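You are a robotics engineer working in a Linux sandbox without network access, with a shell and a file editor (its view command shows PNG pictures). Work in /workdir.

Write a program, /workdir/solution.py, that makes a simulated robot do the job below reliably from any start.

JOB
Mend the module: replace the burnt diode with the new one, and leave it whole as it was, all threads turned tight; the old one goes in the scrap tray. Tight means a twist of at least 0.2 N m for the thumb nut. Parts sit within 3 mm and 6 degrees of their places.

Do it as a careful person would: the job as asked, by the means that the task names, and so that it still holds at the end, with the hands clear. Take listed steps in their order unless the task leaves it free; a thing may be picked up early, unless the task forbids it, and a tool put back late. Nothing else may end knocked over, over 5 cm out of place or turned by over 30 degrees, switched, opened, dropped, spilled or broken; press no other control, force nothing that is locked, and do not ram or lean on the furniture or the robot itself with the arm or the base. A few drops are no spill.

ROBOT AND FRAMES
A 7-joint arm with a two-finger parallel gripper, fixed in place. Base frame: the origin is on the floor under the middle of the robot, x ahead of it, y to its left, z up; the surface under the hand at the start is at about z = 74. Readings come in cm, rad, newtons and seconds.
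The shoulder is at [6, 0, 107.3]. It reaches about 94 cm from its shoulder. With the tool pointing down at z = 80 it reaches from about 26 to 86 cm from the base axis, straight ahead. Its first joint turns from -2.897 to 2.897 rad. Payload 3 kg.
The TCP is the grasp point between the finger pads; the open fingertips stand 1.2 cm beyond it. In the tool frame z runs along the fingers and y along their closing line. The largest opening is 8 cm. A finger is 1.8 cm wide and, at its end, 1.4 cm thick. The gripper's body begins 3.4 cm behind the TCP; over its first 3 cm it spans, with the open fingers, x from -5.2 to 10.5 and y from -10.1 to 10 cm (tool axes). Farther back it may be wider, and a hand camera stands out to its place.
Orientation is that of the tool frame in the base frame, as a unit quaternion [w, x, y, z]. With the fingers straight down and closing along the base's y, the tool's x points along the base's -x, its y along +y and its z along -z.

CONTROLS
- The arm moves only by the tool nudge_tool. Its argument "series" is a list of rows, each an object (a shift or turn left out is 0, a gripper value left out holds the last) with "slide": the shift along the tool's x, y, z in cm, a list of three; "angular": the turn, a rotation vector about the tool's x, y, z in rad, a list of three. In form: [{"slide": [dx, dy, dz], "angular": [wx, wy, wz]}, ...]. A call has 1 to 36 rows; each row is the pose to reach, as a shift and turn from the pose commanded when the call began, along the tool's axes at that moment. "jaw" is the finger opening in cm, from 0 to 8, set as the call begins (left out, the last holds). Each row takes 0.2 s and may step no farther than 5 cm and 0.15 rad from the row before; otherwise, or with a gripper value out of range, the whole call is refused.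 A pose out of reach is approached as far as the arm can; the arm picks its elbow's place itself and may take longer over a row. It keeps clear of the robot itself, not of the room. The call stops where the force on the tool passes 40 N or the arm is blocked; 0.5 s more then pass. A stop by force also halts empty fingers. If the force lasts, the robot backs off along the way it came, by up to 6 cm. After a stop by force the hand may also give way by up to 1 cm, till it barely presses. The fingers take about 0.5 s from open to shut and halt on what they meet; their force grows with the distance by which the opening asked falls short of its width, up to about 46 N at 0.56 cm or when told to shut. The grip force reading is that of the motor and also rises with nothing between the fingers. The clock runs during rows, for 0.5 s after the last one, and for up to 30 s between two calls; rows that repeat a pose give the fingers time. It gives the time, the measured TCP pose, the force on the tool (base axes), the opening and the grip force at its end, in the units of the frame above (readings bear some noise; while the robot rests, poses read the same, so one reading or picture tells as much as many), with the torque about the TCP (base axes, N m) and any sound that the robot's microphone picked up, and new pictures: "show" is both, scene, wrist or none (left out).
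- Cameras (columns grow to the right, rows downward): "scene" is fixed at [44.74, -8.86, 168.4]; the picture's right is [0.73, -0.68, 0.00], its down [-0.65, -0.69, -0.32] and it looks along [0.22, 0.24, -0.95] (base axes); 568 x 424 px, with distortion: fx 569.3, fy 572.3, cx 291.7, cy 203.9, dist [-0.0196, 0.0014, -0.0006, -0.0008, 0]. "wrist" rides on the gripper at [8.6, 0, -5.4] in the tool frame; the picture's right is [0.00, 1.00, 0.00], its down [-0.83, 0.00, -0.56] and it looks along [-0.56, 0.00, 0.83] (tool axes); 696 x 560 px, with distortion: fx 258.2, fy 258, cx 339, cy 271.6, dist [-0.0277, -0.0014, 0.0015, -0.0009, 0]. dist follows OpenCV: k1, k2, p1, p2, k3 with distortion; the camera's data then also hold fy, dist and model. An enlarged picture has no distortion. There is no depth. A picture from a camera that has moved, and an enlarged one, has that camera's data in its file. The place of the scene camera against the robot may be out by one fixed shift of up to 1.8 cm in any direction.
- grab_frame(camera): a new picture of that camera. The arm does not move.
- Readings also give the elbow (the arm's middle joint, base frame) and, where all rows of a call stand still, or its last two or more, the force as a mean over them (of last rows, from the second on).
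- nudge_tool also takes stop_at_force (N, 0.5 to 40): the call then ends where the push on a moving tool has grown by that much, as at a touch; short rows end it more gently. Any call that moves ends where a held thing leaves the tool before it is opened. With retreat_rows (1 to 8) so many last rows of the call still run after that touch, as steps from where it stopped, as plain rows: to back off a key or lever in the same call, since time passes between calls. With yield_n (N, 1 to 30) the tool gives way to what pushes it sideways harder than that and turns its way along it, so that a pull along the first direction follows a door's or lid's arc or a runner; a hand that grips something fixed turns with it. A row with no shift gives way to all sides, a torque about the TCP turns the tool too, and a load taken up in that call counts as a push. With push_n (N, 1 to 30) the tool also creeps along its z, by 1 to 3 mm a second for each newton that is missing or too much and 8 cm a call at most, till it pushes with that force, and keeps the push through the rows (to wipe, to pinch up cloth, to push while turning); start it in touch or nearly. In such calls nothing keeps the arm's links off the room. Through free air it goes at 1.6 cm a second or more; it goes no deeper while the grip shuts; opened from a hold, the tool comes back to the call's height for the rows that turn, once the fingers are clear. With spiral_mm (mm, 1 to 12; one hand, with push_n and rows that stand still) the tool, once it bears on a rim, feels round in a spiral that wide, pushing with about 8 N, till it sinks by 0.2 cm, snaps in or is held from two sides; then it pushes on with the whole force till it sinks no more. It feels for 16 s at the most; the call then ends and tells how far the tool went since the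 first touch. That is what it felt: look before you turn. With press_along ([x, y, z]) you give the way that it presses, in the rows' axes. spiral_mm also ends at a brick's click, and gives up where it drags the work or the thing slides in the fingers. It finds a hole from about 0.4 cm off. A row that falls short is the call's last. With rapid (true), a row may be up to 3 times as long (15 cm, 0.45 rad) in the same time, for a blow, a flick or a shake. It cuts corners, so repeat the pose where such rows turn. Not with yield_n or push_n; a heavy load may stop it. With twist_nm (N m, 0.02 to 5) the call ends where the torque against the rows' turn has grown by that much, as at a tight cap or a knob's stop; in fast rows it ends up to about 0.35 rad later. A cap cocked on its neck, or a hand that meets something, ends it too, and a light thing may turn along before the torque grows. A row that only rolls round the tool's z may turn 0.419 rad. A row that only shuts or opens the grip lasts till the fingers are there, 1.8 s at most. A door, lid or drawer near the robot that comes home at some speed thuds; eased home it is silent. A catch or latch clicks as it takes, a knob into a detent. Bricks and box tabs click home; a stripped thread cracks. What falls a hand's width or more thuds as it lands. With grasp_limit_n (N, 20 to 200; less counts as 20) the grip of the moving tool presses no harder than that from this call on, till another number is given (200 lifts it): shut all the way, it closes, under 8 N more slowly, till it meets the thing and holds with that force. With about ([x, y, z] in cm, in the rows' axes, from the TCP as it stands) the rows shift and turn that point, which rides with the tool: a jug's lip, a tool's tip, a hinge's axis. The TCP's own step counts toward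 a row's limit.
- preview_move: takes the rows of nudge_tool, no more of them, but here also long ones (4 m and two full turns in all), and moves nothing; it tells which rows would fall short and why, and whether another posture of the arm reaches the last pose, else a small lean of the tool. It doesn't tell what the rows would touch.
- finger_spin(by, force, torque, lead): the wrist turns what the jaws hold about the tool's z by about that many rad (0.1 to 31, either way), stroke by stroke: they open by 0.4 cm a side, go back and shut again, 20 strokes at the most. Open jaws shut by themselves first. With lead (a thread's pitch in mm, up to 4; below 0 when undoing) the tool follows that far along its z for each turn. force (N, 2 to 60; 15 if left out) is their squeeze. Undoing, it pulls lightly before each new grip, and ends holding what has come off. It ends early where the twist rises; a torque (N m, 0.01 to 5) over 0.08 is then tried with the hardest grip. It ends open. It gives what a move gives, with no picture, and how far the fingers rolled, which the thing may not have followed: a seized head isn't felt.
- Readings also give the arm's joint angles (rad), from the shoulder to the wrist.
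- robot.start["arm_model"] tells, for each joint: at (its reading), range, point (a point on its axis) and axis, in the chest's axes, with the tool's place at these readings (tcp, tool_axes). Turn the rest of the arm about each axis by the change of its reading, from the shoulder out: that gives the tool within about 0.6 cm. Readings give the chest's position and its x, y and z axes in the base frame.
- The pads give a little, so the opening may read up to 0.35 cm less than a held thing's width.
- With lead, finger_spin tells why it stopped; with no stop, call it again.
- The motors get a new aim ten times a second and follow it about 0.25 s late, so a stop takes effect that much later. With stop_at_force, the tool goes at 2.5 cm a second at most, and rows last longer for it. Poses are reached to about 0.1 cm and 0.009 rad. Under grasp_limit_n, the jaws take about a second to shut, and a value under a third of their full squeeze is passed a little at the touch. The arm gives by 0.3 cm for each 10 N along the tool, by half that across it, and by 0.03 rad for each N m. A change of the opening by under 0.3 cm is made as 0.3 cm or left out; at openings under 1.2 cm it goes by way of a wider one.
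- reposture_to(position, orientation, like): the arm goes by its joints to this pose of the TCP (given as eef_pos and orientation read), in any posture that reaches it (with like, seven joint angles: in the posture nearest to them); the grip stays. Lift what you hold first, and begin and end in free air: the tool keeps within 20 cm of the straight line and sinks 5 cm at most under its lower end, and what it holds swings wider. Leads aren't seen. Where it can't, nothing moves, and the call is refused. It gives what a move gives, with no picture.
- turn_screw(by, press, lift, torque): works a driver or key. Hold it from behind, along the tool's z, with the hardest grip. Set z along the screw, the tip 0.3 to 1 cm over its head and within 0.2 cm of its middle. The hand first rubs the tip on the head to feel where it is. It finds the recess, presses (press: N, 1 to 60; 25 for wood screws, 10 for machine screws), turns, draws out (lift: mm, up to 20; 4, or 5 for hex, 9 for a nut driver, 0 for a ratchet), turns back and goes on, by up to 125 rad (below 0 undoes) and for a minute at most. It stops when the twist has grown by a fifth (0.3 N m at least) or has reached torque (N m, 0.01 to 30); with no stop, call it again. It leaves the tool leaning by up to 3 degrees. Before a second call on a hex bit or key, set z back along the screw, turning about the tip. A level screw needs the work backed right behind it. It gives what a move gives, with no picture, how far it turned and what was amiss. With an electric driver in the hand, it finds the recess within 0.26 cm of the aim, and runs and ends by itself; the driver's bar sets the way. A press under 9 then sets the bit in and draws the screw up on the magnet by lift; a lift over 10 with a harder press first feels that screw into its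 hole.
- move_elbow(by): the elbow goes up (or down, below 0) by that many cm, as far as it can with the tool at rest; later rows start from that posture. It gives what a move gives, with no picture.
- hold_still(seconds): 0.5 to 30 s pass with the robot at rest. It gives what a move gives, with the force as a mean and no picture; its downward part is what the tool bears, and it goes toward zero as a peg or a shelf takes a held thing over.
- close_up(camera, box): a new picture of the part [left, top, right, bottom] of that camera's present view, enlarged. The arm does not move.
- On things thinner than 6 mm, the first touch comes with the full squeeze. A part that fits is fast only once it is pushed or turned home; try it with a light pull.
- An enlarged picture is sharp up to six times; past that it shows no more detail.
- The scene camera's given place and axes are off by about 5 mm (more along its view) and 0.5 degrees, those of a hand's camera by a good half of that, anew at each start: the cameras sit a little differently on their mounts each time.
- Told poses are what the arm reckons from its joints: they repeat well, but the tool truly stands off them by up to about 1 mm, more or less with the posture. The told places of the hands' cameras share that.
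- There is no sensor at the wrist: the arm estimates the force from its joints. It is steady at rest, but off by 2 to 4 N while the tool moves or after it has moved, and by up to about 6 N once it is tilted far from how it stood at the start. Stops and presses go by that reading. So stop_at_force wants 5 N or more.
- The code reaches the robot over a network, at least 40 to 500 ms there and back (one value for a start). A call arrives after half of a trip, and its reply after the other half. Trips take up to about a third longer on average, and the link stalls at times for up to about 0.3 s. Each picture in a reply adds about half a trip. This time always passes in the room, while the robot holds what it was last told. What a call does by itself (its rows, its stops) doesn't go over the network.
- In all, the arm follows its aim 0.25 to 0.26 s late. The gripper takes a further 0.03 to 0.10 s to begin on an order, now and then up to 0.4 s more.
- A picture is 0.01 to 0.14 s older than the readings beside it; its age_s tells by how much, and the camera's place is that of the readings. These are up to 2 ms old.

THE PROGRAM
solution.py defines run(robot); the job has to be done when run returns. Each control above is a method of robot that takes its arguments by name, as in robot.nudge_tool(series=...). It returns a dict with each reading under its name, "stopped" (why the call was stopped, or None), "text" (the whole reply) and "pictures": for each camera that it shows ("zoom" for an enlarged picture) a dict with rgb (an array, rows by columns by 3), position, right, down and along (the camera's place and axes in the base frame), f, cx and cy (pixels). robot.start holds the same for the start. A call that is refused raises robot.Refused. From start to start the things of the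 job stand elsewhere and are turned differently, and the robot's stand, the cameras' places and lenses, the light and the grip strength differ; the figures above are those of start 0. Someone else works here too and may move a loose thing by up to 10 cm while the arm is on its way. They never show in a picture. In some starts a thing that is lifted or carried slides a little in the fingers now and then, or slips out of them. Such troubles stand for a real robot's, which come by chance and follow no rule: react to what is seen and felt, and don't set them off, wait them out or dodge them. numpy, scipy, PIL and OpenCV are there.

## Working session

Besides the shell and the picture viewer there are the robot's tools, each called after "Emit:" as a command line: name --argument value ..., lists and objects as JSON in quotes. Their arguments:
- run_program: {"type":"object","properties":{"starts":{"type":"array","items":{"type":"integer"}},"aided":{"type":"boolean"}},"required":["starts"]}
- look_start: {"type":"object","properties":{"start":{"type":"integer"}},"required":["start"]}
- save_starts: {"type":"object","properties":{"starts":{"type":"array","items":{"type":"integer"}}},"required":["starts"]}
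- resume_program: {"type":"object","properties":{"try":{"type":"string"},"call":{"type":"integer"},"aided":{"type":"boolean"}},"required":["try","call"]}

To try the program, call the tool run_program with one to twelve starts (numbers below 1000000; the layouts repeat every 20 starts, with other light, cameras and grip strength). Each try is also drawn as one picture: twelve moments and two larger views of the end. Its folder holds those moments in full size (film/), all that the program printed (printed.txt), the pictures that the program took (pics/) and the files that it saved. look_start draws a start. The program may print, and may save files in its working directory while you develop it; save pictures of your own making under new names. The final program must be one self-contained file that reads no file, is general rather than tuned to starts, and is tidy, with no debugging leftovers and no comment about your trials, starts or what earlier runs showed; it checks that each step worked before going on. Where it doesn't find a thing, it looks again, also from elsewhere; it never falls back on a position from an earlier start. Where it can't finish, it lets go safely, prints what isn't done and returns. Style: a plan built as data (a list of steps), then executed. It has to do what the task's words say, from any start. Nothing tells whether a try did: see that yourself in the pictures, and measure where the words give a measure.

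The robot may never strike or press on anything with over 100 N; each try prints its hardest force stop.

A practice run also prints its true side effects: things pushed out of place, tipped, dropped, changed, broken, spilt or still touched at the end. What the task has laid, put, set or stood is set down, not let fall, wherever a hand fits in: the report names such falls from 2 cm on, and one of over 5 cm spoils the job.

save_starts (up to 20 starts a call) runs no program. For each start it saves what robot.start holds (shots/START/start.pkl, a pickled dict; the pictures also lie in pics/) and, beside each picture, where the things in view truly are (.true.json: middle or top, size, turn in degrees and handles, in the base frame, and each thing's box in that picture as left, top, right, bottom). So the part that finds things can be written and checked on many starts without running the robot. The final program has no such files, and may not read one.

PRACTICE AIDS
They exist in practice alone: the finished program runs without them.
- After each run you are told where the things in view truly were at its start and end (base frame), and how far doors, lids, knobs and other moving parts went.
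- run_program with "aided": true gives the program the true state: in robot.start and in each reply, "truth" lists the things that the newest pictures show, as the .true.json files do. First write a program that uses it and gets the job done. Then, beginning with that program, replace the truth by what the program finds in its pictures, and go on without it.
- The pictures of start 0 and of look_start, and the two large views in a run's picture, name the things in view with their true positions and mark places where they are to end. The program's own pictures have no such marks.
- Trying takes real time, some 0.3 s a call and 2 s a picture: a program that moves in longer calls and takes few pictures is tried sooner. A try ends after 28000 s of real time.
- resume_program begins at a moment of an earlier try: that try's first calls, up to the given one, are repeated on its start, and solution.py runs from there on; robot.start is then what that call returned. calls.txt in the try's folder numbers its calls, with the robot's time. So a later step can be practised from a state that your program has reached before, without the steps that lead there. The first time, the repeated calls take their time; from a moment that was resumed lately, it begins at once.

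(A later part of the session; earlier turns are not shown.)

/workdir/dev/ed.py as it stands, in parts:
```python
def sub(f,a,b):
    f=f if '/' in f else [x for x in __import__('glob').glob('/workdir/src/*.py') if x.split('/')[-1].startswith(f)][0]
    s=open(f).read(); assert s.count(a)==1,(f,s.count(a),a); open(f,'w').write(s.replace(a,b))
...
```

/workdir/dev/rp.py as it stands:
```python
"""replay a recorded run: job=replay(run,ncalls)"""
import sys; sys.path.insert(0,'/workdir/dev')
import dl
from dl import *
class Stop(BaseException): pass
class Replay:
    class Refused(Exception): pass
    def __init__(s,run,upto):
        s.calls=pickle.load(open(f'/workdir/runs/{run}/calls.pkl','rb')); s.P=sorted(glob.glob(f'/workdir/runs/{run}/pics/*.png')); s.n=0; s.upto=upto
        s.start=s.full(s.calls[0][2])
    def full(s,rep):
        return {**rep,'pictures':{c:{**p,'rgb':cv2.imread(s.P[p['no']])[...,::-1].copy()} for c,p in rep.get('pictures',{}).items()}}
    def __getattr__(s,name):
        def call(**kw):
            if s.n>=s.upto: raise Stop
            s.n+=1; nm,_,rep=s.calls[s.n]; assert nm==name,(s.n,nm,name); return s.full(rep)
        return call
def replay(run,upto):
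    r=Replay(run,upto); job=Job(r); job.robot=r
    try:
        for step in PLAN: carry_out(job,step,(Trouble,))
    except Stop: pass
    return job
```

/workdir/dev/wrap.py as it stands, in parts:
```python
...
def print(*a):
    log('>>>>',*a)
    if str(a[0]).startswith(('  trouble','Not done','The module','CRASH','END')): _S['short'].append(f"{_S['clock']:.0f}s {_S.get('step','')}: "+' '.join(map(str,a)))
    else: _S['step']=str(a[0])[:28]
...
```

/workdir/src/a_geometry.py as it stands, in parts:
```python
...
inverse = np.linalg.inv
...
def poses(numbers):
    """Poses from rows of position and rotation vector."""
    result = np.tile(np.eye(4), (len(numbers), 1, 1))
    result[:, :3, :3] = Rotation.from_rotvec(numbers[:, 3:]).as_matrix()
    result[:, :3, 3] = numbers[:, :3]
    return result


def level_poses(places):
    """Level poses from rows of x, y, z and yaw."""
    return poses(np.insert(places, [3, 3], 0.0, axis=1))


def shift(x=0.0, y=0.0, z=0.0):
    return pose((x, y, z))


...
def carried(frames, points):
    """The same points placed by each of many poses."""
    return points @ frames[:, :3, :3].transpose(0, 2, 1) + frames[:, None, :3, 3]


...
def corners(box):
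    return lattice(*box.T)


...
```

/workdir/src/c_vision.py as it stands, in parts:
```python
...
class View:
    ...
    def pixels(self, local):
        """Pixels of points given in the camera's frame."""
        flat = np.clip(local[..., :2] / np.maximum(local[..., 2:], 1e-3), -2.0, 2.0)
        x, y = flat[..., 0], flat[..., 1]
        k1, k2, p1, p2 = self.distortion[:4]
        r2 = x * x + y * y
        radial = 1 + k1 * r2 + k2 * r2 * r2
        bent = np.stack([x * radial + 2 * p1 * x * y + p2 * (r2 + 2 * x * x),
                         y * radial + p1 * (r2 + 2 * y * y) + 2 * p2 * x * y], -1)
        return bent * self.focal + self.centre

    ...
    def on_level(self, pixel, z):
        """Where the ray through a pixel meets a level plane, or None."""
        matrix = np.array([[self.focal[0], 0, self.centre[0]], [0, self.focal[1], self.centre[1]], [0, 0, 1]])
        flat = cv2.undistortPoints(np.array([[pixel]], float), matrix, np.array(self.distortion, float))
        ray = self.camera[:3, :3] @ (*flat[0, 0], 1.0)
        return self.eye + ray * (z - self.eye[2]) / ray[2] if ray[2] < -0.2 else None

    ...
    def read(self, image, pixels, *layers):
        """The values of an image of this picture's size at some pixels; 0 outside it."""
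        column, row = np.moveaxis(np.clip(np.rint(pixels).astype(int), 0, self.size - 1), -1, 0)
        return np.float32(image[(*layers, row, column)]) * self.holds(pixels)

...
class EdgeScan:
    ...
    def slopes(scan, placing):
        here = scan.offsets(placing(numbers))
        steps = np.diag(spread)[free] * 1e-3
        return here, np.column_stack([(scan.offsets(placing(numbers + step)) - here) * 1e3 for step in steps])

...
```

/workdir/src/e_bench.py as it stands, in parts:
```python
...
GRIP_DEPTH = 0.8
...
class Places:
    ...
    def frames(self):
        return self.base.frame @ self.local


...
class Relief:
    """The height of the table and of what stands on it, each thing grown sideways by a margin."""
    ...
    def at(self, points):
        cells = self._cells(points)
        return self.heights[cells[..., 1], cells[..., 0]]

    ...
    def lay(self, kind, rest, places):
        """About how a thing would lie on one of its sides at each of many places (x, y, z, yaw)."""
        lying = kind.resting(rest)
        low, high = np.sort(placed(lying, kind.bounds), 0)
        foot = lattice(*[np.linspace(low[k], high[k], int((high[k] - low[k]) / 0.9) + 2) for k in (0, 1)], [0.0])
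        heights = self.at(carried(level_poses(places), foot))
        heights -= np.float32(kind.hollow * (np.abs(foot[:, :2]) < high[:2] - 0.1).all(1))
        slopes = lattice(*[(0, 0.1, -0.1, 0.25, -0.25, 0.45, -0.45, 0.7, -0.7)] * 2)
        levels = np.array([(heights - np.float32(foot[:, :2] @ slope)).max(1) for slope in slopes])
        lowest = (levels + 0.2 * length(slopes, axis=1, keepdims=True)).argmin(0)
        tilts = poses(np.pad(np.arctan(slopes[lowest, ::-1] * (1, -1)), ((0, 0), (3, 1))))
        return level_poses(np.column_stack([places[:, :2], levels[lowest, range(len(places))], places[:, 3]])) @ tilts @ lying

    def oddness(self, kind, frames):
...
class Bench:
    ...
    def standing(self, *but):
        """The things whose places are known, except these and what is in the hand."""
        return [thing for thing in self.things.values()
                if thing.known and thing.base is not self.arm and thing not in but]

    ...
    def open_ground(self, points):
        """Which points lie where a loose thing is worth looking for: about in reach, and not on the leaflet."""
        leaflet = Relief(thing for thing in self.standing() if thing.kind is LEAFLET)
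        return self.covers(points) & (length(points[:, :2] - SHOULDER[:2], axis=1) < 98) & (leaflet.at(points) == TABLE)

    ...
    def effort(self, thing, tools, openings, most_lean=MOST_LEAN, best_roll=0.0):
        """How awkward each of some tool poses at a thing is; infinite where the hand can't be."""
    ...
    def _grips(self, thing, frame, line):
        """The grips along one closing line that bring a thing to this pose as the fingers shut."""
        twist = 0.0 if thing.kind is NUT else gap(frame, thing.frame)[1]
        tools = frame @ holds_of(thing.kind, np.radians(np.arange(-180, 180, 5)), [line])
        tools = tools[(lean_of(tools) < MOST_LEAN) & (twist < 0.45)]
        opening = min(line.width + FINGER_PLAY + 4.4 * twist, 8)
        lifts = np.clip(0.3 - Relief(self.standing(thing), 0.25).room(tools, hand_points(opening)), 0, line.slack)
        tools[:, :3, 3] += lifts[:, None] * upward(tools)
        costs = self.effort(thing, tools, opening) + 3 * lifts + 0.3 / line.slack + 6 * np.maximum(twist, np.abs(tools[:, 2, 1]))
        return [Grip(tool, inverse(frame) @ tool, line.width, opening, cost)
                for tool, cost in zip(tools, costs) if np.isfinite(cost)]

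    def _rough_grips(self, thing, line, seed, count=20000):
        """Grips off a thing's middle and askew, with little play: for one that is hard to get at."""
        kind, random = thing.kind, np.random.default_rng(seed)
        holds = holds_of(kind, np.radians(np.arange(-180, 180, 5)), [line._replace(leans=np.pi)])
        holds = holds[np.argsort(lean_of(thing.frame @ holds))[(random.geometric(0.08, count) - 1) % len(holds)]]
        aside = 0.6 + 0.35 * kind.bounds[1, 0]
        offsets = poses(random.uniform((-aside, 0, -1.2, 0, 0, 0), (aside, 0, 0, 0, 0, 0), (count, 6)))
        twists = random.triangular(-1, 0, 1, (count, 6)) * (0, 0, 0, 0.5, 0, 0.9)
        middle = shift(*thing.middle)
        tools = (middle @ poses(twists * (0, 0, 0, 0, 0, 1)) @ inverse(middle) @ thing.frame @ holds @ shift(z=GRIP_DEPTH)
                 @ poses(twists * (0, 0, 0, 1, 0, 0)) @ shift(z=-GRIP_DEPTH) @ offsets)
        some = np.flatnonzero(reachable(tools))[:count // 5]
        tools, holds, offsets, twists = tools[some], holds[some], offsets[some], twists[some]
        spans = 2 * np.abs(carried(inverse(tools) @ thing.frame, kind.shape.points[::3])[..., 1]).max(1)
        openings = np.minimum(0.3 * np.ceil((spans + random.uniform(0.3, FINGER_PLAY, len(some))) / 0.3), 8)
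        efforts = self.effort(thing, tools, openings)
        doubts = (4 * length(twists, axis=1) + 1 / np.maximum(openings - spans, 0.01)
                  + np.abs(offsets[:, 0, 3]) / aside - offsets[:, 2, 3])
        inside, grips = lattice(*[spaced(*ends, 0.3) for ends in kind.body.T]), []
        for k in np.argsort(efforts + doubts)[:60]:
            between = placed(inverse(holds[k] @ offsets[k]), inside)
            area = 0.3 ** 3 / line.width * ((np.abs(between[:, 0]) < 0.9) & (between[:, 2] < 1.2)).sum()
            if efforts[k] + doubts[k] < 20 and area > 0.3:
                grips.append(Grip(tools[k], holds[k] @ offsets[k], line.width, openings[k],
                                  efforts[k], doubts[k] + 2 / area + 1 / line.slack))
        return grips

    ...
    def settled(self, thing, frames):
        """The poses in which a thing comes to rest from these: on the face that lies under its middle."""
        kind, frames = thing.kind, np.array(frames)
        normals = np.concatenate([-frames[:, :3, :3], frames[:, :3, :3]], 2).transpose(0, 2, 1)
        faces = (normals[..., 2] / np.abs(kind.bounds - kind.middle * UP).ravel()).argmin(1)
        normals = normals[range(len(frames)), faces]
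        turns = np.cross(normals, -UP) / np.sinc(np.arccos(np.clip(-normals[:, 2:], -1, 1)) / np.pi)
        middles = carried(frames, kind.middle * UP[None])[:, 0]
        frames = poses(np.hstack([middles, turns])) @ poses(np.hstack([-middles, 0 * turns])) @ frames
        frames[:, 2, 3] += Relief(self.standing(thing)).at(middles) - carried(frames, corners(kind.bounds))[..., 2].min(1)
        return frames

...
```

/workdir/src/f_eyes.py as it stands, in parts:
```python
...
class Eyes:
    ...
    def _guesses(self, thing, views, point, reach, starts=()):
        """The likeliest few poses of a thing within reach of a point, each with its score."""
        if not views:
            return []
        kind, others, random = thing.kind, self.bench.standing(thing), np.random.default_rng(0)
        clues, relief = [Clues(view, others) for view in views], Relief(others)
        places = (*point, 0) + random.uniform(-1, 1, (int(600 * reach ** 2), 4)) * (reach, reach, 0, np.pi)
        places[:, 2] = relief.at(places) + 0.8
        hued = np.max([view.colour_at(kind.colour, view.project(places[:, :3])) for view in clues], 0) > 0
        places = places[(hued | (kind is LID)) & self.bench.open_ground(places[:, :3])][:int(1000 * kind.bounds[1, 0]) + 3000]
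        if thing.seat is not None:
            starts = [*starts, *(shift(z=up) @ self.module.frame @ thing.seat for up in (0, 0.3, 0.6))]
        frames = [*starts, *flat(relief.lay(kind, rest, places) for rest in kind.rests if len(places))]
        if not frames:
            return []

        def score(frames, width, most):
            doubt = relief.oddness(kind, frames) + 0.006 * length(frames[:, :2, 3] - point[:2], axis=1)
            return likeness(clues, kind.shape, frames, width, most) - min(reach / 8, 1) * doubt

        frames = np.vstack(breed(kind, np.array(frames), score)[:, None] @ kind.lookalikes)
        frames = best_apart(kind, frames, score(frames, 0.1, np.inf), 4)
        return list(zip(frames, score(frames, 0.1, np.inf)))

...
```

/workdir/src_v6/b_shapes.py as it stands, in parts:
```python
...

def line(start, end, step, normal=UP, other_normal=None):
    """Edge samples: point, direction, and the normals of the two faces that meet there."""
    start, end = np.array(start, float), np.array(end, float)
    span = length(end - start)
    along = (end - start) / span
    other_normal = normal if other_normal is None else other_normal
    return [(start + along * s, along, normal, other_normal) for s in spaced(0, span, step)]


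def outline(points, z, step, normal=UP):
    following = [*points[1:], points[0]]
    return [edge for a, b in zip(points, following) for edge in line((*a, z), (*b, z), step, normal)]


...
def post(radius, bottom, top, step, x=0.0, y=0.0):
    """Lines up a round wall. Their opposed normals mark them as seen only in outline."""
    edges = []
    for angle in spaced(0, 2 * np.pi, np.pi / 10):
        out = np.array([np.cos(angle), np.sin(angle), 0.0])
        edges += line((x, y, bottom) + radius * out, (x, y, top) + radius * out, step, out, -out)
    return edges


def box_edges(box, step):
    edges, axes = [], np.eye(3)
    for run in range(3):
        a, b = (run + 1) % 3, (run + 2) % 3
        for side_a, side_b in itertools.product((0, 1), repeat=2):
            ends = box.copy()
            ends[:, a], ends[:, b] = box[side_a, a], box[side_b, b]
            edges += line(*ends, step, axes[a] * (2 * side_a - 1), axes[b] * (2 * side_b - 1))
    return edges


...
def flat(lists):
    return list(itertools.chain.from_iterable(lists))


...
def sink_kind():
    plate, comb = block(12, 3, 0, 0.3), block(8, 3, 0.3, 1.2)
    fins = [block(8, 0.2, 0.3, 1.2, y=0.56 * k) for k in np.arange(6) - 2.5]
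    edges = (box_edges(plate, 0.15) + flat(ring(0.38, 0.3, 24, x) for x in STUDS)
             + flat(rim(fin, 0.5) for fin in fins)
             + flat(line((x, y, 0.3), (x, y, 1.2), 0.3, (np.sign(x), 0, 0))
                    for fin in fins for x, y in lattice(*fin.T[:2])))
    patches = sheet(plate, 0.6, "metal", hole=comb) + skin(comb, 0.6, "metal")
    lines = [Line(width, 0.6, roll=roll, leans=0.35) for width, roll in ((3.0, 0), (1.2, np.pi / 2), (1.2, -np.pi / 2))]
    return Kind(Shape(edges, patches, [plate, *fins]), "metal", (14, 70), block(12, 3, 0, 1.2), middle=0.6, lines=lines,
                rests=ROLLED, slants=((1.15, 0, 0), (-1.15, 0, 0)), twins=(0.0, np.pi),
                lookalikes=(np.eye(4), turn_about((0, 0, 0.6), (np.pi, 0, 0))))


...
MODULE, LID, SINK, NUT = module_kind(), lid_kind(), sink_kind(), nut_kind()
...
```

```bash
cd /workdir; cat src/g_job.py
```

```text
# ---------------------------------------------------------------------------------------------
# The work
# ---------------------------------------------------------------------------------------------

STROKE = 4.6
STROKE_ADVANCE = THREAD_PITCH * STROKE / (2 * np.pi)
NUT_WIDTH, NUT_SQUEEZE = NUT.lines[0].width, 2.3
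NUT_OPENING = NUT_WIDTH + FINGER_PLAY
TIGHTENING_TORQUE = 0.4
LIFTING_LEAD = 3.0                              # mm a turn; more than the pitch, to draw a freed nut clear
EASING_TURN = 1.5                               # back on to the thread, for a nut that binds at its end
LIGHT_PUSHES = ({"push_n": 8}, {"push_n": 8, "spiral_mm": 3})
FIRM_PUSHES = ({"push_n": 24, "spiral_mm": 3},)
DRAG_PRESS = 0.2                                # about 5 N
HEAVIEST_LOAD = 7.5                             # N; more than any part weighs, less than the module


class Job:
    """Each step takes up from whatever state it finds, and ends with an empty hand."""

    def __init__(self, robot):
        self.arm = Arm(robot)
        self.bench = Bench(self.arm)
        self.eyes = Eyes(robot, self.bench)
        self.module = self.bench.module

    # ----- picking and placing

    def lose(self, thing, way=(0, 0, 0)):
        """Note that a thing is not where it was thought to be, and which way it may have gone."""
        thing.put(shift(*way) @ thing.frame)
        thing.known = False

    def reach_for(self, thing, grip):
        """Bring the open fingers down round a thing."""
        self.bench.travel(grip.approach, grip.opening)
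        if self.arm.feel_down(grip.tool, up=upward(grip.tool)) > 0.3:
            self.lose(thing)
            raise Trouble(f"the fingers met something on their way to the {thing.name}")

    def seize(self, thing, grip):
        """Shut the fingers on a thing and lift it clear."""
        self.arm.set_jaw(0)
        if abs(self.arm.opening - grip.width + 0.08) > 0.3:
            self.lose(thing)
            self.let_go(grip.opening)
            raise Trouble(f"the fingers missed the {thing.name}")
        miss = (inverse(grip.tool) @ self.arm.frame)[:3, 3] * (1, 0, 1)
        thing.put(self.arm.frame @ inverse(grip.hold @ shift(*miss)), self.arm)
        self.arm.carrying = True
        self.lift()

    def lift(self):
        """Raise what is held clear of its surroundings, unless the module comes up with it."""
        thing, start = self.bench.held, self.arm.aim
        room = self.bench.room([start], self.arm.opening, margin=0.5)[0]
        self.arm.follow(eased(self.arm.line_to(shift(z=np.clip(1.2 - room, 2, 8)) @ start), step=0.6))
        if self.arm.halted or self.arm.load > HEAVIEST_LOAD:
            self.arm.feel_down(start)
            self.lose(thing)
            self.let_go(min(self.arm.opening + FINGER_PLAY, 8))
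            raise Trouble(f"the {thing.name} is stuck")

    def let_go(self, opening):
        self.arm.set_jaw(opening)
        self.arm.move(shift(*HOVER * upward(self.arm.aim)) @ self.arm.aim, step=1.0)

    def drag(self, thing, tool, way):
        """Draw a thing along under the shut fingertips."""
        self.bench.travel(shift(z=HOVER) @ tool, 0)
        self.arm.feel_down(tool, beyond=0.5)
        self.arm.move(shift(z=-DRAG_PRESS) @ self.arm.aim)
        self.lose(thing, way)
        thing.misses = ()
        self.arm.move(shift(*way) @ self.arm.aim, step=0.4)
        self.arm.move(shift(z=HOVER) @ self.arm.aim)

    def look_closely(self, thing, places):
        """Learn just how a thing lies, from where it will be gripped. Tells whether it lies about as it did."""
        if thing.base is self.module:
            self.eyes.inspect()
            return True
        before, grip = thing.frame, self.bench.plan_grip(thing, places)
        drag = self.bench.plan_drag(thing, grip)
        if drag:
            self.drag(thing, *drag)
        elif grip:
            self.bench.travel(grip.approach, min(grip.opening + 2, 8))
            self.eyes.check(thing)
        self.locate(thing)
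        return not drag and gap(before, thing.frame)[0] < 0.5

    def pick(self, thing, places=None):
        self.locate(thing)
        if not any(self.look_closely(thing, places) for _ in range(5)):
            raise Trouble(f"the {thing.name} does not stay in one place")
        grip = self.bench.plan_grip(thing, places)
        if grip is None:
            self.lose(thing)
            raise Trouble(f"the fingers can't get at the {thing.name}")
        thing.misses += (grip.width,)
        self.reach_for(thing, grip)
        self.seize(thing, grip)
        thing.misses = ()

    def hover(self, thing, places, height):
        """Hold a thing so high over the best of some places. Gives that place, or None if none suits its hold."""
        for _ in range(3):
            goal, before = self.bench.choose(thing, places), thing.local
            if goal is None:
                return None
            self.bench.travel(shift(z=height) @ goal @ inverse(thing.local))
            if not self.eyes.check_in_hand(thing):
                raise Trouble(f"the {thing.name} has turned in the fingers")
            if gap(before, thing.local)[1] < 0.05:
                break
        return goal

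    def bring(self, thing, places, height):
        """Fetch a thing to above one of some places, changing grip on the way where that is needed."""
        for _ in range(8):
            if not self.bench.held:
                self.locate(thing)
                if places.base is self.module and thing.base is None:
                    self.eyes.inspect()
                self.pick(thing, places)
            goal = self.hover(thing, places, height)
            if goal is not None:
                return goal
            if not (may_pivot(thing.kind, inverse(thing.local)) and self.pivot(thing)):
                self.set_down(thing, self.bench.stopovers(thing, places))
        raise Trouble(f"no grip on the {thing.name} suits its place")

    def lower(self, thing, goal):
        """Sink a held thing on to a place till it bears. Gives how far above the place it has stopped."""
        return self.arm.feel_down(goal @ inverse(thing.local), beyond=0.7)

    def stand(self, thing, goal):
        """Bring a held thing to bear on the level place under it."""
        if self.lower(thing, goal) > 0.6:
            raise Trouble(f"something is in the way under the {thing.name}")

    def leave(self, thing, goal):
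        """Let go of a thing that bears on a place. If it tips from there, it has to be looked for."""
        opening, rest = thing.kind.opening(inverse(thing.local)), self.bench.settled(thing, [goal])[0]
        thing.put(rest)
        thing.known = gap(rest, goal)[1] < 0.1 and not (thing.kind.on_pins and tilt_of(rest) < 0.1)
        self.let_go(opening)

    def pivot(self, diode):
        """Stand a diode on its pins and turn the loosened fingers upright round it, if there is a place for that."""
        line = diode.kind.lines[0]
        hold = min(holds_of(diode.kind, [0.0], [line]), key=lambda hold: gap(hold, inverse(diode.local))[1])
        goal = self.hover(diode, self.bench.footings(diode, hold), HOVER - 1)
        if goal is None:
            return False
        self.stand(diode, goal)
        diode.put(goal)
        diode.known = False
        self.arm.set_jaw(line.width + 0.45)
        self.arm.move(goal @ hold, step=0.5)
        self.seize(diode, Grip(goal @ hold, hold, line.width, line.width + FINGER_PLAY))
        return True

    def set_down(self, thing, places):
        goal = self.hover(thing, places, HOVER - 1)
        if goal is None:
            raise Trouble(f"the {thing.name} can't be set down as it is held")
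        self.stand(thing, goal)
        self.leave(thing, goal)
        self.locate(thing)

    def put_aside(self, thing):
        if not self.bench.held:
            self.pick(thing)
        self.set_down(thing, self.bench.parking(thing))

    def clear_box_of(self, part):
        """If a part has fallen on the box, put it aside."""
        self.locate(part)
        points = placed(inverse(self.module.frame) @ part.frame, surface(part.kind.bounds, 0.5))
        if part.base is None and (np.abs(points) < BOX_BASE[1])[:, :2].all(1).any():
            self.put_aside(part)

    def seat(self, part, places, height, pushes):
        """Fetch a part and lower it on to the module. While it stops short, try one push after the other."""
        self.clear_box_of(part)
        goal = self.bring(part, places, height)
        self.eyes.confirm_module()

        def left():
            return part.frame[2, 3] - goal[2, 3]

        self.lower(part, goal)
        for push in pushes:
            if left() > 0.15:
                self.arm.press_down(**push)
        if part.kind in (LID, SINK):
            self.lower(part, shift(z=-left()) @ part.frame)
        if abs(left()) > 0.22:
            self.eyes.check_in_hand(part)
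        if abs(left()) > 0.22:
            raise Trouble(f"the {part.name} does not go home")

    # ----- nuts

    def over_stud(self, nut, roll):
        return upright_tool(nut.middle + GRIP_DEPTH * UP, roll)

    def swing_back(self, nut, angle):
        """Roll the open fingers round a nut, ready for the next stroke."""
        self.arm.stroke(angle, nut.middle + GRIP_DEPTH * UP, NUT_OPENING)
        self.arm.trim()

    def turn(self, nut, angle, squeeze=NUT_SQUEEZE):
        """One stroke on a nut; an angle below 0 undoes it."""
        nut.local = shift(z=-STROKE_ADVANCE * angle / STROKE) @ nut.local
        self.arm.stroke(angle, nut.middle + GRIP_DEPTH * UP, squeeze)
        if abs(self.arm.opening - NUT_WIDTH) > 0.3:
            self.lose(nut)
            raise Trouble(f"the fingers missed the {nut.name}")

    def unscrew(self, nut):
        self.eyes.inspect()
        hold = holds_of(NUT, [0.0])[0]
        self.reach_for(nut, Grip(self.over_stud(nut, STROKE / 2), hold, NUT_WIDTH, NUT_OPENING))
        squeeze = 0
        while nut.local[2, 3] + STROKE_ADVANCE < NUT_FREE:
            self.turn(nut, -STROKE, squeeze)
            self.swing_back(nut, STROKE)
            squeeze = NUT_SQUEEZE
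        for _ in range(6):
            self.arm.move(self.over_stud(nut, STROKE / 2))
            if "come off" in self.arm.spin_fingers(by=-5.4, force=30, lead=-LIFTING_LEAD):
                self.seize(nut, Grip(self.arm.frame, hold, NUT_WIDTH, NUT_OPENING))
                return
            self.arm.move(self.over_stud(nut, STROKE / 2 - EASING_TURN))
            self.turn(nut, EASING_TURN)
            self.arm.set_jaw(NUT_OPENING)
        raise Trouble(f"the {nut.name} does not come off")

    def start_thread(self, nut):
        """Set a nut on its stud and give it the first stroke, about its own axis."""
        free = shift(z=NUT_FREE - NUT_SEAT) @ nut.seat
        places = Places(self.module, np.array([free @ spin(turn) for turn in NUT.twins]),
                        most_lean=0.15, best_roll=0.3 - STROKE / 2)
        self.seat(nut, places, 2.0, LIGHT_PUSHES)
        self.module.put(shift(*(nut.frame - self.module.frame @ free)[:2, 3]) @ self.module.frame)
        tool, axis = self.arm.aim, nut.middle
        angle = STROKE / 2 - posture(tool)[2]
        shares = np.linspace(0, 1, int(angle / 0.14) + 2)[1:]
        self.arm.follow([shift(z=-0.08 - STROKE_ADVANCE * share) @ turn_about(axis, -angle * share * UP) @ tool
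                         for share in shares])
        nut.put(self.module.frame @ shift(z=-STROKE_ADVANCE * angle / STROKE) @ free, self.module)
        self.arm.set_jaw(NUT_OPENING)
        self.arm.move(self.over_stud(nut, STROKE / 2))

    def run_down(self, nut):
        """Turn a started nut down and tight."""
        while nut.local[2, 3] - STROKE_ADVANCE > NUT_SEAT:
            self.swing_back(nut, -STROKE)
            self.turn(nut, STROKE)
        self.swing_back(nut, -STROKE)
        nut.local = nut.seat
        for _ in range(5):
            self.arm.move(self.over_stud(nut, -STROKE / 2))
            told = self.arm.spin_fingers(by=12, force=50, lead=10 * THREAD_PITCH, torque=TIGHTENING_TORQUE)
            if "twist at the wrist rose" in told or "turns too hard" in told:
                self.let_go(NUT_OPENING)
                return
        raise Trouble(f"the {nut.name} does not come tight")

    # ----- the steps of the plan

    def survey(self):
        self.eyes.survey()

    def locate(self, thing):
        if not thing.known:
            self.eyes.find(thing)

    def take_off_nut(self, nut):
        self.locate(nut)
        if nut.base is self.module:
            self.unscrew(nut)
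        self.put_aside(nut)

    def read_sink(self):
        sink = self.bench["heat sink"]
        sink.mount(self.module, shift(z=SINK_SEAT))
        if not self.eyes.sits_right(sink):
            self.lose(sink)
            self.locate(sink)

    def read_diodes(self):
        self.eyes.read_diodes()

    def scrap(self, diode):
        tray = self.bench["scrap tray"]
        lies = [spin(turn) @ diode.kind.resting(rest) for turn in np.arange(8) * np.pi / 4 for rest in diode.kind.rests]
        for _ in range(5):
            self.locate(tray)
            self.locate(diode)
            if diode.base is None and (np.abs(placed(inverse(tray.frame), diode.middle)) < TRAY.bounds[1]).all():
                return
            before = tray.frame
            goal = self.bring(diode, Places(tray, shift(z=TRAY_FLOOR) @ np.array(lies)), HOVER + 1)
            tray.known = self.eyes.spot_large(tray, [self.eyes.wide()])
            if tray.known and gap(before, tray.frame)[0] < 1.5:
                self.stand(diode, goal)
                self.leave(diode, goal)
                diode.known = False
        raise Trouble(f"the {diode.name} is not in the tray")

    def verify(self, part):
        if not self.eyes.sits_right(part):
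            self.lose(part)
            raise Trouble(f"the {part.name} does not sit right")

    def fit(self, part, pushes):
        self.seat(part, Places(self.module, part.seat[None], most_lean=0.25), STUD_TOP + 2.5 - part.seat[2, 3], pushes)
        opening = part.kind.opening(inverse(part.local))
        part.mount(self.module, part.seat)
        self.let_go(opening)
        self.verify(part)

    def screw_on(self, nut):
        self.locate(nut)
        if nut.base is self.module:
            self.take_off_nut(nut)
        self.start_thread(nut)
        self.run_down(nut)
        self.verify(nut)

    def withdraw(self):
        point = self.arm.aim[:3, 3] * (0.8, 0.8, 0) + (TABLE + 25) * UP
        self.bench.travel(upright_tool(point, np.clip(self.arm.roll, -2, 2)))

    # ----- after a trouble

    def lay_down(self, thing):
        """Lower a thing on to a free spot however it sits in the fingers."""
        spots, _ = self.bench.free_spots(thing, yaw_of(inverse(self.module.frame) @ thing.frame))
        for spot in self.module.frame @ spots[:1]:
            self.bench.travel(shift(*spot[:3, 3] + 7 * UP - thing.middle) @ self.arm.aim)
        self.arm.feel_down(shift(z=TABLE + 1.3 - self.arm.aim[2, 3]) @ self.arm.aim)

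    def recover(self, may_hold_on):
        """Get back into free air, with an empty hand or with a part that is seen to be well held."""
        thing = self.bench.held
        self.bench.draw_anew()
        if self.arm.carrying:
            self.lift()
            if may_hold_on and self.eyes.check_in_hand(thing):
                self.eyes.inspect()
                return
            if attempt(self.put_aside, thing, troubles=Trouble):
                return
        if self.arm.carrying:
            self.lay_down(thing)
        if self.bench.held:
            self.lose(thing)
        self.let_go(min(self.arm.opening + FINGER_PLAY, 8))


@dataclass
class Step:
    words: str
    action: object
    thing: str = None
    settings: tuple = ()


PLAN = [
    Step("survey the table", Job.survey),
    Step("find the scrap tray", Job.locate, "scrap tray"),
    Step("find the new diode", Job.locate, "new diode"),
    Step("take off the first thumb nut", Job.take_off_nut, "first nut"),
    Step("take off the second thumb nut", Job.take_off_nut, "second nut"),
    Step("take off the lid", Job.put_aside, "lid"),
    Step("look at the heat sink", Job.read_sink),
    Step("take off the heat sink", Job.put_aside, "heat sink"),
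    Step("look at the diodes", Job.read_diodes),
    Step("put the burnt diode in the scrap tray", Job.scrap, "burnt diode"),
    Step("plug in the new diode", Job.fit, "new diode", (FIRM_PUSHES,)),
    Step("put the heat sink back", Job.fit, "heat sink", (LIGHT_PUSHES,)),
    Step("put the lid back", Job.fit, "lid", (LIGHT_PUSHES,)),
    Step("screw the second thumb nut on tight", Job.screw_on, "second nut"),
    Step("screw the first thumb nut on tight", Job.screw_on, "first nut"),
]
ATTEMPTS = 9


def attempt(action, *arguments, troubles):
    """Tells whether an action went through; prints why if it did not."""
    try:
        action(*arguments)
    except troubles as trouble:
        print(f"  trouble: {trouble}")
        return False
    return True


def carry_out(job, step, troubles):
    things = [job.bench[step.thing]] if step.thing else []
    for count in range(ATTEMPTS):
        if attempt(step.action, job, *things, *step.settings, troubles=troubles):
            return True
        if not any(attempt(job.recover, count % 3 < 2 and not again, troubles=troubles) for again in range(ATTEMPTS)):
            break
    return False


def run(robot):
    job, troubles = Job(robot), (Trouble, robot.Refused)
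    for index, step in enumerate(PLAN):
        print(step.words)
        if not carry_out(job, step, troubles):
            print("Not done: " + "; ".join(later.words for later in PLAN[index:]))
            break
    else:
        print("The module is mended.")
    attempt(job.withdraw, troubles=troubles)
```

```bash
cd /workdir; cp -r src src_v7; cat dev/ed.py; cat dev/wrap.py; python -m pyflakes --version 2>&1 | head -1; python -m pycodestyle --version 2>&1 | head -1; python -m pylint --version 2>&1 | head -1
```

```text
def sub(f,a,b):
    f=f if '/' in f else [x for x in __import__('glob').glob('/workdir/src/*.py') if x.split('/')[-1].startswith(f)][0]
    s=open(f).read(); assert s.count(a)==1,(f,s.count(a),a); open(f,'w').write(s.replace(a,b))
def between(f,start,end,new):
    f=f if '/' in f else [x for x in __import__('glob').glob('/workdir/src/*.py') if x.split('/')[-1].startswith(f)][0]
    s=open(f).read(); assert s.count(start)==1,(f,s.count(start),start); i=s.index(start); j=s.index(end,i+1) if end else len(s); open(f,'w').write(s[:i]+new+s[j:])


# ======================= development wrapper =======================
import sys as _sys, time as _time, pickle as _pickle, traceback as _tb
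np.set_printoptions(precision=2, suppress=True, linewidth=220)
_LOG=[]; _S=dict(clock=0,truth={},pics=0,calls=[],short=[],job=None,n=0)
def log(*a): _LOG.append(f"[{_S['clock']:6.1f} #{_S['n']}] "+' '.join(str(x) for x in a))
def print(*a):
    log('>>>>',*a)
    if str(a[0]).startswith(('  trouble','Not done','The module','CRASH','END')): _S['short'].append(f"{_S['clock']:.0f}s {_S.get('step','')}: "+' '.join(map(str,a)))
    else: _S['step']=str(a[0])[:28]
def _who(k=2):
    f=_sys._getframe(k); out=[]
    while f and len(out)<3:
        if f.f_code.co_name[0]!='<': out.append(f.f_code.co_name)
        f=f.f_back
    return '<'.join(out)
def _six(T): return np.r_[T[:3,3],np.degrees(turn_of(T))]
_fp=fit_pose
def fit_pose(views,shape,guess,spread,hiders=(),pivot=None):
    t=_time.process_time(); T,s=_fp(views,shape,guess,spread,hiders,pivot)
    P=shift(*guess[:3,3]) if pivot is None else pivot
    log('fit',_who(),'pic',[getattr(v,'no',None) for v in views],f'share {s:.2f} change',_six(inverse(P)@T@inverse(guess)@P),f'{_time.process_time()-t:.1f}s'); return T,s
_sc=search_colours
def search_colours(views,shape,place,spread,trials=1000):
    T,s=_sc(views,shape,place,spread,trials)
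    if s>0.3: log('   colours',_who(),[getattr(v,'no',None) for v in views],f'{s:.2f}',_six(T))
    return T,s
_vi=View.__init__
def _vinit(self,picture,*a,**k): _vi(self,picture,*a,**k); self.no=picture.get('no')
View.__init__=_vinit
_NAMES={'module':'upturned module','lid':'diode box lid','first nut':'thumb nut','second nut':'thumb nut','new diode':'diode','holder':'diode holder'}
_put=Thing.put
def _tput(self,frame,base=None):
    _put(self,frame,base); c=placed(frame,(0,0,3.15) if self.name=='module' else self.kind.bounds.mean(0))
    ts=_S['truth'].get(_NAMES.get(self.name,self.name),[]); out=''
    if ts:
        t=min(ts,key=lambda t:length(c-t['centre'])); out=f"err {c-t['centre']} yaw {np.degrees(wrapped(yaw_of(frame)-np.radians(t['yaw']))):.1f} tilt {t['tilt']}"
    log('  put',self.name,_who(),'hand' if base is not None else '',_six(frame),out)
Thing.put=_tput
class _Rec:
    def __init__(s,r):
        s.r=r; s.Refused=r.Refused; s.start=r.start; s.note('start',{},r.start)
    def note(s,name,kw,rep):
        _S['clock']=rep.get('clock',_S['clock'])
        for cam,p in rep.get('pictures',{}).items(): p['no']=_S['pics']; _S['pics']+=1
        if rep.get('truth'):
            _S['truth']={}
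            for t in rep['truth']:
                if 'centre' in t: _S['truth'].setdefault(t['name'],[]).append(t)
        _S['calls'].append((name,kw,{**rep,'pictures':{c:{k:v for k,v in p.items() if k!='rgb'} for c,p in rep.get('pictures',{}).items()}}))
        if name not in('start','grab_frame','close_up'):
            extra=rep['text'].split('chest axes')[-1].split('\n',1)[1:]
            extra=[l for l in ''.join(extra).split('\n') if l and not l.startswith('stops so far')]
            log('    ',name[:6],_who(5),len(kw.get('series',[])),{k:v for k,v in kw.items() if k!='series'},np.array(rep['eef_pos']),'F',rep['wrist_force'],'w',rep['grip_width'],rep['finger_force'],'q7',rep['joint angles'][6],*[e[:110] for e in extra])
            _S['last']=len(_LOG)-1
    def __getattr__(s,name):
        def call(**kw):
            _S['n']+=1
            if _S['n']>1500: raise SystemError('too many calls')
            rep=getattr(s.r,name)(**kw); s.note(name,kw,rep); return rep
        return call
_ord=Arm._order
def _order(self,control,aim=None,**k):
    r=_ord(self,control,aim,**k)
    if aim is not None and length((self.frame-aim)[:3,3])>0.17: _LOG[_S['last']]+=f" MISS {(self.frame-aim)[:3,3]}"
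    return r
Arm._order=_order
_ji=Job.__init__
def _jinit(self,robot): _ji(self,robot); _S['job']=self
Job.__init__=_jinit
class _Again:
    """recorded replies up to a call, then the live robot"""
    def __init__(s,r,run,upto):
        import glob
        s.r=r; s.Refused=r.Refused; s.calls=_pickle.load(open(f'/workdir/runs/{run}/calls.pkl','rb')); s.P=sorted(glob.glob(f'/workdir/runs/{run}/pics/*.png')); s.n=0; s.upto=upto
        s.start=s.full(s.calls[0][2])
    def full(s,rep):
        return {**rep,'pictures':{c:{**p,'rgb':cv2.imread(s.P[p['no']])[...,::-1].copy()} for c,p in rep.get('pictures',{}).items()}}
    def __getattr__(s,name):
        def call(**kw):
            if s.n>=s.upto: return getattr(s.r,name)(**kw)
            s.n+=1; nm,_,rep=s.calls[s.n]; assert nm==name,(s.n,nm,name); return s.full(rep)
        return call
def _resume(live):
    """resume.txt: list of (run, n, first step, last step); picked by the clock"""
    global PLAN
    for run,n,first,last in eval(open('/workdir/dev/resume.txt').read()):
        r=_Again(live,run,0)
        if length(np.subtract([c[2] for c in r.calls[:n+1] if 'eef_pos' in c[2]][-1]['eef_pos'],live.start.get('eef_pos',0)))<0.5: break
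    else: raise SystemError('no such moment')
    s=_pickle.load(open(f'/workdir/dev/cache/{run}_{n}.pkl','rb')); PLAN=PLAN[first:last+1]
    def init(job,robot):
        _jinit(job,robot); job.eyes.white=s['white']; job.eyes.mounting=s['mounting']
        for name,kw,rep in r.calls:
            if 'orientation' in rep: job.arm._read(rep)
            for c,p in rep.get('pictures',{}).items():
                if p['no'] in s['over']: job.bench.overviews.append(job.eyes._view(r.full(rep)['pictures'][c]))
        job.arm._read(live.start); job.arm.aim=job.arm.frame
        for k,(local,base,known,seat) in s['things'].items():
            t=job.bench[k]; t.local,t.known,t.seat=local,known,seat; t.base={'arm':job.arm,'module':job.module,None:None}[base]
        job.arm.carrying=job.bench.held is not None
    Job.__init__=init
    return r
_run=run
def run(robot,folder='.'):
    if robot.start.get('clock',0)>2: robot=_resume(robot)
    try: _run(_Rec(robot))
    except BaseException: print('CRASH',_tb.format_exc()[-900:])
    finally:
        j=_S['job']
        if j: log('mounting',_six(j.eyes.mounting),j.eyes.white)
        print('END',f'cpu {_time.process_time():.0f}s mem {__import__("resource").getrusage(0).ru_maxrss/1024:.0f}')
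        open(folder+'/log.txt','w').write('\n'.join(_LOG)+'\n'); _pickle.dump(_S['calls'],open(folder+'/calls.pkl','wb'))
        _sys.stdout.write('\n'.join(_S['short'])[-2200:]+'\n')
python3.13: No module named pyflakes
python3.13: No module named pycodestyle
python3.13: No module named pylint
```

```bash
cd /workdir/dev; export PYTHONPATH=$PYTHONPATH:.; python - <<'E'
from ed import *
sub('e',"""        return level_poses(np.column_stack([places[:, :2], levels[lowest, range(len(places))], places[:, 3]])) @ tilts @ lying
""","""        raised = np.column_stack([places[:, :2], levels[lowest, range(len(places))], places[:, 3]])
        return level_poses(raised) @ tilts @ lying
""")
sub('e',"""        costs = self.effort(thing, tools, opening) + 3 * lifts + 0.3 / line.slack + 6 * np.maximum(twist, np.abs(tools[:, 2, 1]))
""","""        askew = np.maximum(twist, np.abs(tools[:, 2, 1]))
        costs = self.effort(thing, tools, opening) + 3 * lifts + 0.3 / line.slack + 6 * askew
""")
sub('e',"""        tools = (middle @ poses(twists * (0, 0, 0, 0, 0, 1)) @ inverse(middle) @ thing.frame @ holds @ shift(z=GRIP_DEPTH)
                 @ poses(twists * (0, 0, 0, 1, 0, 0)) @ shift(z=-GRIP_DEPTH) @ offsets)
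""","""        tools = (middle @ poses(twists * (0, 0, 0, 0, 0, 1)) @ inverse(middle) @ thing.frame @ holds
                 @ shift(z=GRIP_DEPTH) @ poses(twists * (0, 0, 0, 1, 0, 0)) @ shift(z=-GRIP_DEPTH) @ offsets)
""")
sub('e',"""        frames[:, 2, 3] += Relief(self.standing(thing)).at(middles) - carried(frames, corners(kind.bounds))[..., 2].min(1)
""","""        lowest = carried(frames, corners(kind.bounds))[..., 2].min(1)
        frames[:, 2, 3] += Relief(self.standing(thing)).at(middles) - lowest
""")
sub('f',"""        places = places[(hued | (kind is LID)) & self.bench.open_ground(places[:, :3])][:int(1000 * kind.bounds[1, 0]) + 3000]
""","""        likely = (hued | (kind is LID)) & self.bench.open_ground(places[:, :3])
        places = places[likely][:int(1000 * kind.bounds[1, 0]) + 3000]
""")
E
cd ..; awk 'length>120 {print FILENAME": "FNR": "length}' src/*.py
cat src/*.py > /tmp/s.py; python - <<'E'
import ast,re,collections
src=open('/tmp/s.py').read(); t=ast.parse(src)
words=collections.Counter(re.findall(r'[A-Za-z_]\w*',src))
defs=set()
for n in ast.walk(t):
    if isinstance(n,(ast.FunctionDef,ast.ClassDef)): defs.add(n.name)
    if isinstance(n,ast.Name) and isinstance(n.ctx,ast.Store): defs.add(n.id)
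    if isinstance(n,ast.Attribute) and isinstance(n.ctx,ast.Store): defs.add(n.attr)
    if isinstance(n,ast.arg): defs.add(n.arg)
print([d for d in defs if words[d]<2])
# unused locals / args
for f in ast.walk(t):
    if isinstance(f,ast.FunctionDef):
        st={n.id for n in ast.walk(f) if isinstance(n,ast.Name) and isinstance(n.ctx,ast.Store)}|{a.arg for a in f.args.args}
        ld={n.id for n in ast.walk(f) if isinstance(n,ast.Name) and isinstance(n.ctx,ast.Load)}
        u=st-ld-{'_','self'}
        if u: print(f.name,u)
# shadowing of module-level names
top={n.name for n in t.body if isinstance(n,(ast.FunctionDef,ast.ClassDef))}|{x.id for n in t.body if isinstance(n,ast.Assign) for x in ast.walk(n) if isinstance(x,ast.Name) and isinstance(x.ctx,ast.Store)}
for f in ast.walk(t):
    if isinstance(f,ast.FunctionDef):
        st={n.id for n in ast.walk(f) if isinstance(n,ast.Name) and isinstance(n.ctx,ast.Store)}|{a.arg for a in f.args.args}
        if st&top: print('shadow',f.name,st&top)
E
ls dev; cat dev/z8.py | head -50; ls runs | tail -30
```

```text
['__getitem__']
shadow pose {'turn'}
shadow turn_about {'turn'}
shadow grown {'box'}
shadow corners {'box'}
shadow surface {'box'}
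shadow rim {'box'}
shadow box_edges {'run', 'box'}
shadow face {'box'}
shadow skin {'box'}
shadow sheet {'box'}
shadow joined {'box'}
shadow nut_kind {'turn'}
shadow diode_kind {'turn'}
shadow hand_points {'box'}
shadow holds_of {'line'}
shadow resting {'turn'}
shadow pixels {'flat'}
shadow on_level {'flat'}
shadow hidden {'box'}
shadow covered {'box'}
shadow __init__ {'box'}
shadow _outlines {'box'}
shadow __init__ {'box'}
shadow _send {'turn'}
shadow line_to {'turn'}
shadow __init__ {'box'}
shadow note {'turn'}
shadow lookout {'turn'}
shadow _grips {'line'}
shadow _rough_grips {'line'}
shadow plan_grip {'turn', 'line'}
shadow free_spots {'turn'}
shadow parking {'turn'}
shadow footings {'turn'}
shadow _view {'box'}
shadow close {'box'}
shadow hiders {'box'}
shadow over_box {'turn'}
shadow _calibrate {'turn'}
shadow read_diodes {'turn'}
shadow _fit_loose {'turn'}
shadow check {'turn'}
shadow _two_views {'turn'}
shadow _identify {'turn'}
shadow pivot {'line'}
shadow start_thread {'turn'}
shadow scrap {'turn'}
b107.pkl
c1.py
cache
cal_005_start0.pkl
cal_005_start3.pkl
dd.py
dl.py
drop.py
e1.py
e10.py
e11.py
e12.py
e13.py
e2.py
e3.py
e4.py
e5.py
e6.py
e7.py
e8.py
e9.py
ed.py
fake.py
fk
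found.pkl
hu.py
l1.py
m0.png
m1.png
m2.png
m3.png
mem.py
mk.sh
mont.py
o1.txt
p1.py
p2.py
p3.py
p4.py
pv.py
q1.py
q2.py
q3.py
q4.py
q5.py
q6.py
q7.py
resume.txt
rp.py
s1.py
s2.py
s3.py
s4.out
s4.py
s4_after.txt
s4_before.txt
s4_new.txt
show.sh
st.py
t.png
tile.py
tr.py
v1.py
v2.py
v3.py
v4.py
w1.out
w1.py
w2.py
w3.py
w4.py
wrap.py
x1.py
xlib.py
z1.py
z2.py
z3.py
z4.py
z5.py
z6.py
z7.py
z8.py
from rp import *
G=Job.__init__.__globals__
def one(run):
    r=Replay(run,10**6); calls=r.calls
    zs=[]; 
    for i,(nm,kw,rep) in enumerate(calls):
        if nm=='close_up': zs.append(i)
        if len(zs)==5: break
    job=Job(r); e=job.eyes; views=[]
    for i,(nm,kw,rep) in enumerate(calls[:zs[-1]+1]):
        if 'orientation' in rep: job.arm._read(rep)
        if i in zs: views.append(e._view(r.full(rep)['pictures']['zoom']))
    t=[t for t in calls[zs[-1]][2]['truth'] if t['name']=='upturned module'][0]
    T=shift(*t['centre'][:2],74)@spin(np.radians(t['yaw'])); out=[]
    rng=np.random.default_rng(int(run[-3:]))
    for off in (0.6,1.0,1.4):
        a=rng.uniform(0,6.3); g=shift(off*np.cos(a),off*np.sin(a))@T@spin(rng.normal(0,0.012))
        job.module.put(g); e.bench.travel=lambda *a:None; e.close=lambda *a:views[-1]
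        try: e._calibrate(views[:4]); out.append('%.2f'%gap(job.module.frame,T)[0])
        except Trouble: out.append('FAIL')
    return out
if __name__=='__main__':
    import multiprocessing as mp
    runs=[os.path.basename(os.path.dirname(f)) for f in sorted(glob.glob('/workdir/runs/04[27]_*/calls.pkl')+glob.glob('/workdir/runs/039_*/calls.pkl'))]
    with mp.Pool(2) as p: R=p.map(one,runs)
    for k in range(3): print(' '.join(r[k] for r in R))
042_start141
042_start142
042_start143
042_start146
043_start141
044_start143
045_start127
046_start143
047_start144
047_start145
047_start147
047_start148
047_start149
047_start150
047_start151
047_start153
047_start154
047_start157
048_start152
048_start155
048_start156
048_start158
048_start159
048_start160
048_start161
048_start162
048_start163
048_start166
048_start168
048_start172
```

```bash
cd /workdir/dev; export PYTHONPATH=$PYTHONPATH:.; export OMP_NUM_THREADS=1 OPENBLAS_NUM_THREADS=1; python - <<'E'
from ed import *
import re
s=open('/workdir/src/b_shapes.py').read()
s=s.replace("def line(start, end","def segment(start, end").replace("for edge in line((*a","for edge in segment((*a").replace("edges += line(","edges += segment(").replace("flat(line((x","flat(segment((x")
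s=s.replace("""    for run in range(3):
        a, b = (run + 1) % 3, (run + 2) % 3""","""    for along in range(3):
        a, b = (along + 1) % 3, (along + 2) % 3""")
open('/workdir/src/b_shapes.py','w').write(s)
sub('c',"""        flat = np.clip(local[..., :2] / np.maximum(local[..., 2:], 1e-3), -2.0, 2.0)
        x, y = flat[..., 0], flat[..., 1]
""","""        slopes = np.clip(local[..., :2] / np.maximum(local[..., 2:], 1e-3), -2.0, 2.0)
        x, y = slopes[..., 0], slopes[..., 1]
""")
sub('c',"""        flat = cv2.undistortPoints(np.array([[pixel]], float), matrix, np.array(self.distortion, float))
        ray = self.camera[:3, :3] @ (*flat[0, 0], 1.0)
""","""        slopes = cv2.undistortPoints(np.array([[pixel]], float), matrix, np.array(self.distortion, float))
        ray = self.camera[:3, :3] @ (*slopes[0, 0], 1.0)
""")
E
grep -n "[^._a-z]line(" ../src/*.py; awk 'length>120 {print FILENAME": "FNR": "length}' ../src/*.py; cat rp.py; cd ..; for r in runs/048_*; do echo $r $(grep -n ">>>> find the new\|>>>> take off the first" $r/log.txt | cut -c1-30 | tr '\n' ' '); done; for r in runs/047_* runs/042_*; do echo $r $(grep -n ">>>> find the new\|>>>> take off the first" $r/log.txt | cut -c1-30 | tr '\n' ' '); done
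```

```text
"""replay a recorded run: job=replay(run,ncalls)"""
import sys; sys.path.insert(0,'/workdir/dev')
import dl
from dl import *
class Stop(BaseException): pass
class Replay:
    class Refused(Exception): pass
    def __init__(s,run,upto):
        s.calls=pickle.load(open(f'/workdir/runs/{run}/calls.pkl','rb')); s.P=sorted(glob.glob(f'/workdir/runs/{run}/pics/*.png')); s.n=0; s.upto=upto
        s.start=s.full(s.calls[0][2])
    def full(s,rep):
        return {**rep,'pictures':{c:{**p,'rgb':cv2.imread(s.P[p['no']])[...,::-1].copy()} for c,p in rep.get('pictures',{}).items()}}
    def __getattr__(s,name):
        def call(**kw):
            if s.n>=s.upto: raise Stop
            s.n+=1; nm,_,rep=s.calls[s.n]; assert nm==name,(s.n,nm,name); return s.full(rep)
        return call
def replay(run,upto):
    r=Replay(run,upto); job=Job(r); job.robot=r
    try:
        for step in PLAN: carry_out(job,step,(Trouble,))
    except Stop: pass
    return job
runs/048_start152 25:[ 26.3 #18] >>>> find the 36:[ 45.6 #26] >>>> take off
runs/048_start155 28:[ 23.6 #18] >>>> find the 39:[ 41.5 #26] >>>> take off
runs/048_start156 28:[ 27.4 #18] >>>> find the 39:[ 48.4 #26] >>>> take off
runs/048_start158 29:[ 25.9 #18] >>>> find the 119:[ 185.7 #83] >>>> take off
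runs/048_start159 27:[ 24.3 #18] >>>> find the 38:[ 43.1 #26] >>>> take off
runs/048_start160 30:[ 24.0 #18] >>>> find the 41:[ 43.1 #26] >>>> take off
runs/048_start161 30:[ 22.5 #18] >>>> find the 41:[ 42.4 #26] >>>> take off
runs/048_start162 30:[ 27.4 #18] >>>> find the 41:[ 47.4 #26] >>>> take off
runs/048_start163 28:[ 23.1 #18] >>>> find the 41:[ 52.0 #30] >>>> take off
runs/048_start166 26:[ 29.0 #18] >>>> find the 37:[ 49.7 #26] >>>> take off
runs/048_start168 24:[ 23.7 #18] >>>> find the 35:[ 42.9 #26] >>>> take off
runs/048_start172 28:[ 28.4 #18] >>>> find the 39:[ 49.2 #26] >>>> take off
runs/047_start144 27:[ 23.4 #18] >>>> find the 49:[ 61.8 #34] >>>> take off
runs/047_start145 29:[ 23.3 #18] >>>> find the 40:[ 42.4 #26] >>>> take off
runs/047_start147 28:[ 23.5 #18] >>>> find the 41:[ 37.8 #26] >>>> take off
runs/047_start148
runs/047_start149 29:[ 23.4 #18] >>>> find the 40:[ 42.2 #26] >>>> take off
runs/047_start150 28:[ 24.8 #18] >>>> find the 41:[ 52.6 #30] >>>> take off
runs/047_start151 30:[ 22.2 #18] >>>> find the 41:[ 40.1 #26] >>>> take off
runs/047_start153 32:[ 24.4 #18] >>>> find the 43:[ 42.8 #26] >>>> take off
runs/047_start154 48:[ 48.0 #38] >>>> find the 59:[ 65.5 #46] >>>> take off
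runs/047_start157 29:[ 23.8 #18] >>>> find the 40:[ 42.0 #26] >>>> take off
runs/042_start127 30:[ 22.0 #18] >>>> find the 42:[ 35.1 #26] >>>> take off
runs/042_start132 29:[ 31.2 #18] >>>> find the 41:[ 51.5 #26] >>>> take off
runs/042_start135 28:[ 29.0 #18] >>>> find the 39:[ 48.7 #26] >>>> take off
runs/042_start136 30:[ 29.2 #18] >>>> find the 41:[ 49.5 #26] >>>> take off
runs/042_start139 28:[ 22.4 #18] >>>> find the 39:[ 39.4 #26] >>>> take off
runs/042_start140 28:[ 22.7 #18] >>>> find the 80:[ 119.9 #63] >>>> take off
runs/042_start141 31:[ 23.7 #18] >>>> find the 42:[ 41.4 #26] >>>> take off
runs/042_start142 30:[ 24.3 #18] >>>> find the 41:[ 42.0 #26] >>>> take off
runs/042_start143 28:[ 25.0 #18] >>>> find the 41:[ 53.4 #30] >>>> take off
runs/042_start146 30:[ 27.9 #18] >>>> find the 41:[ 47.6 #26] >>>> take offgrep: runs/047_start148/log.txt: No such file or directory
```

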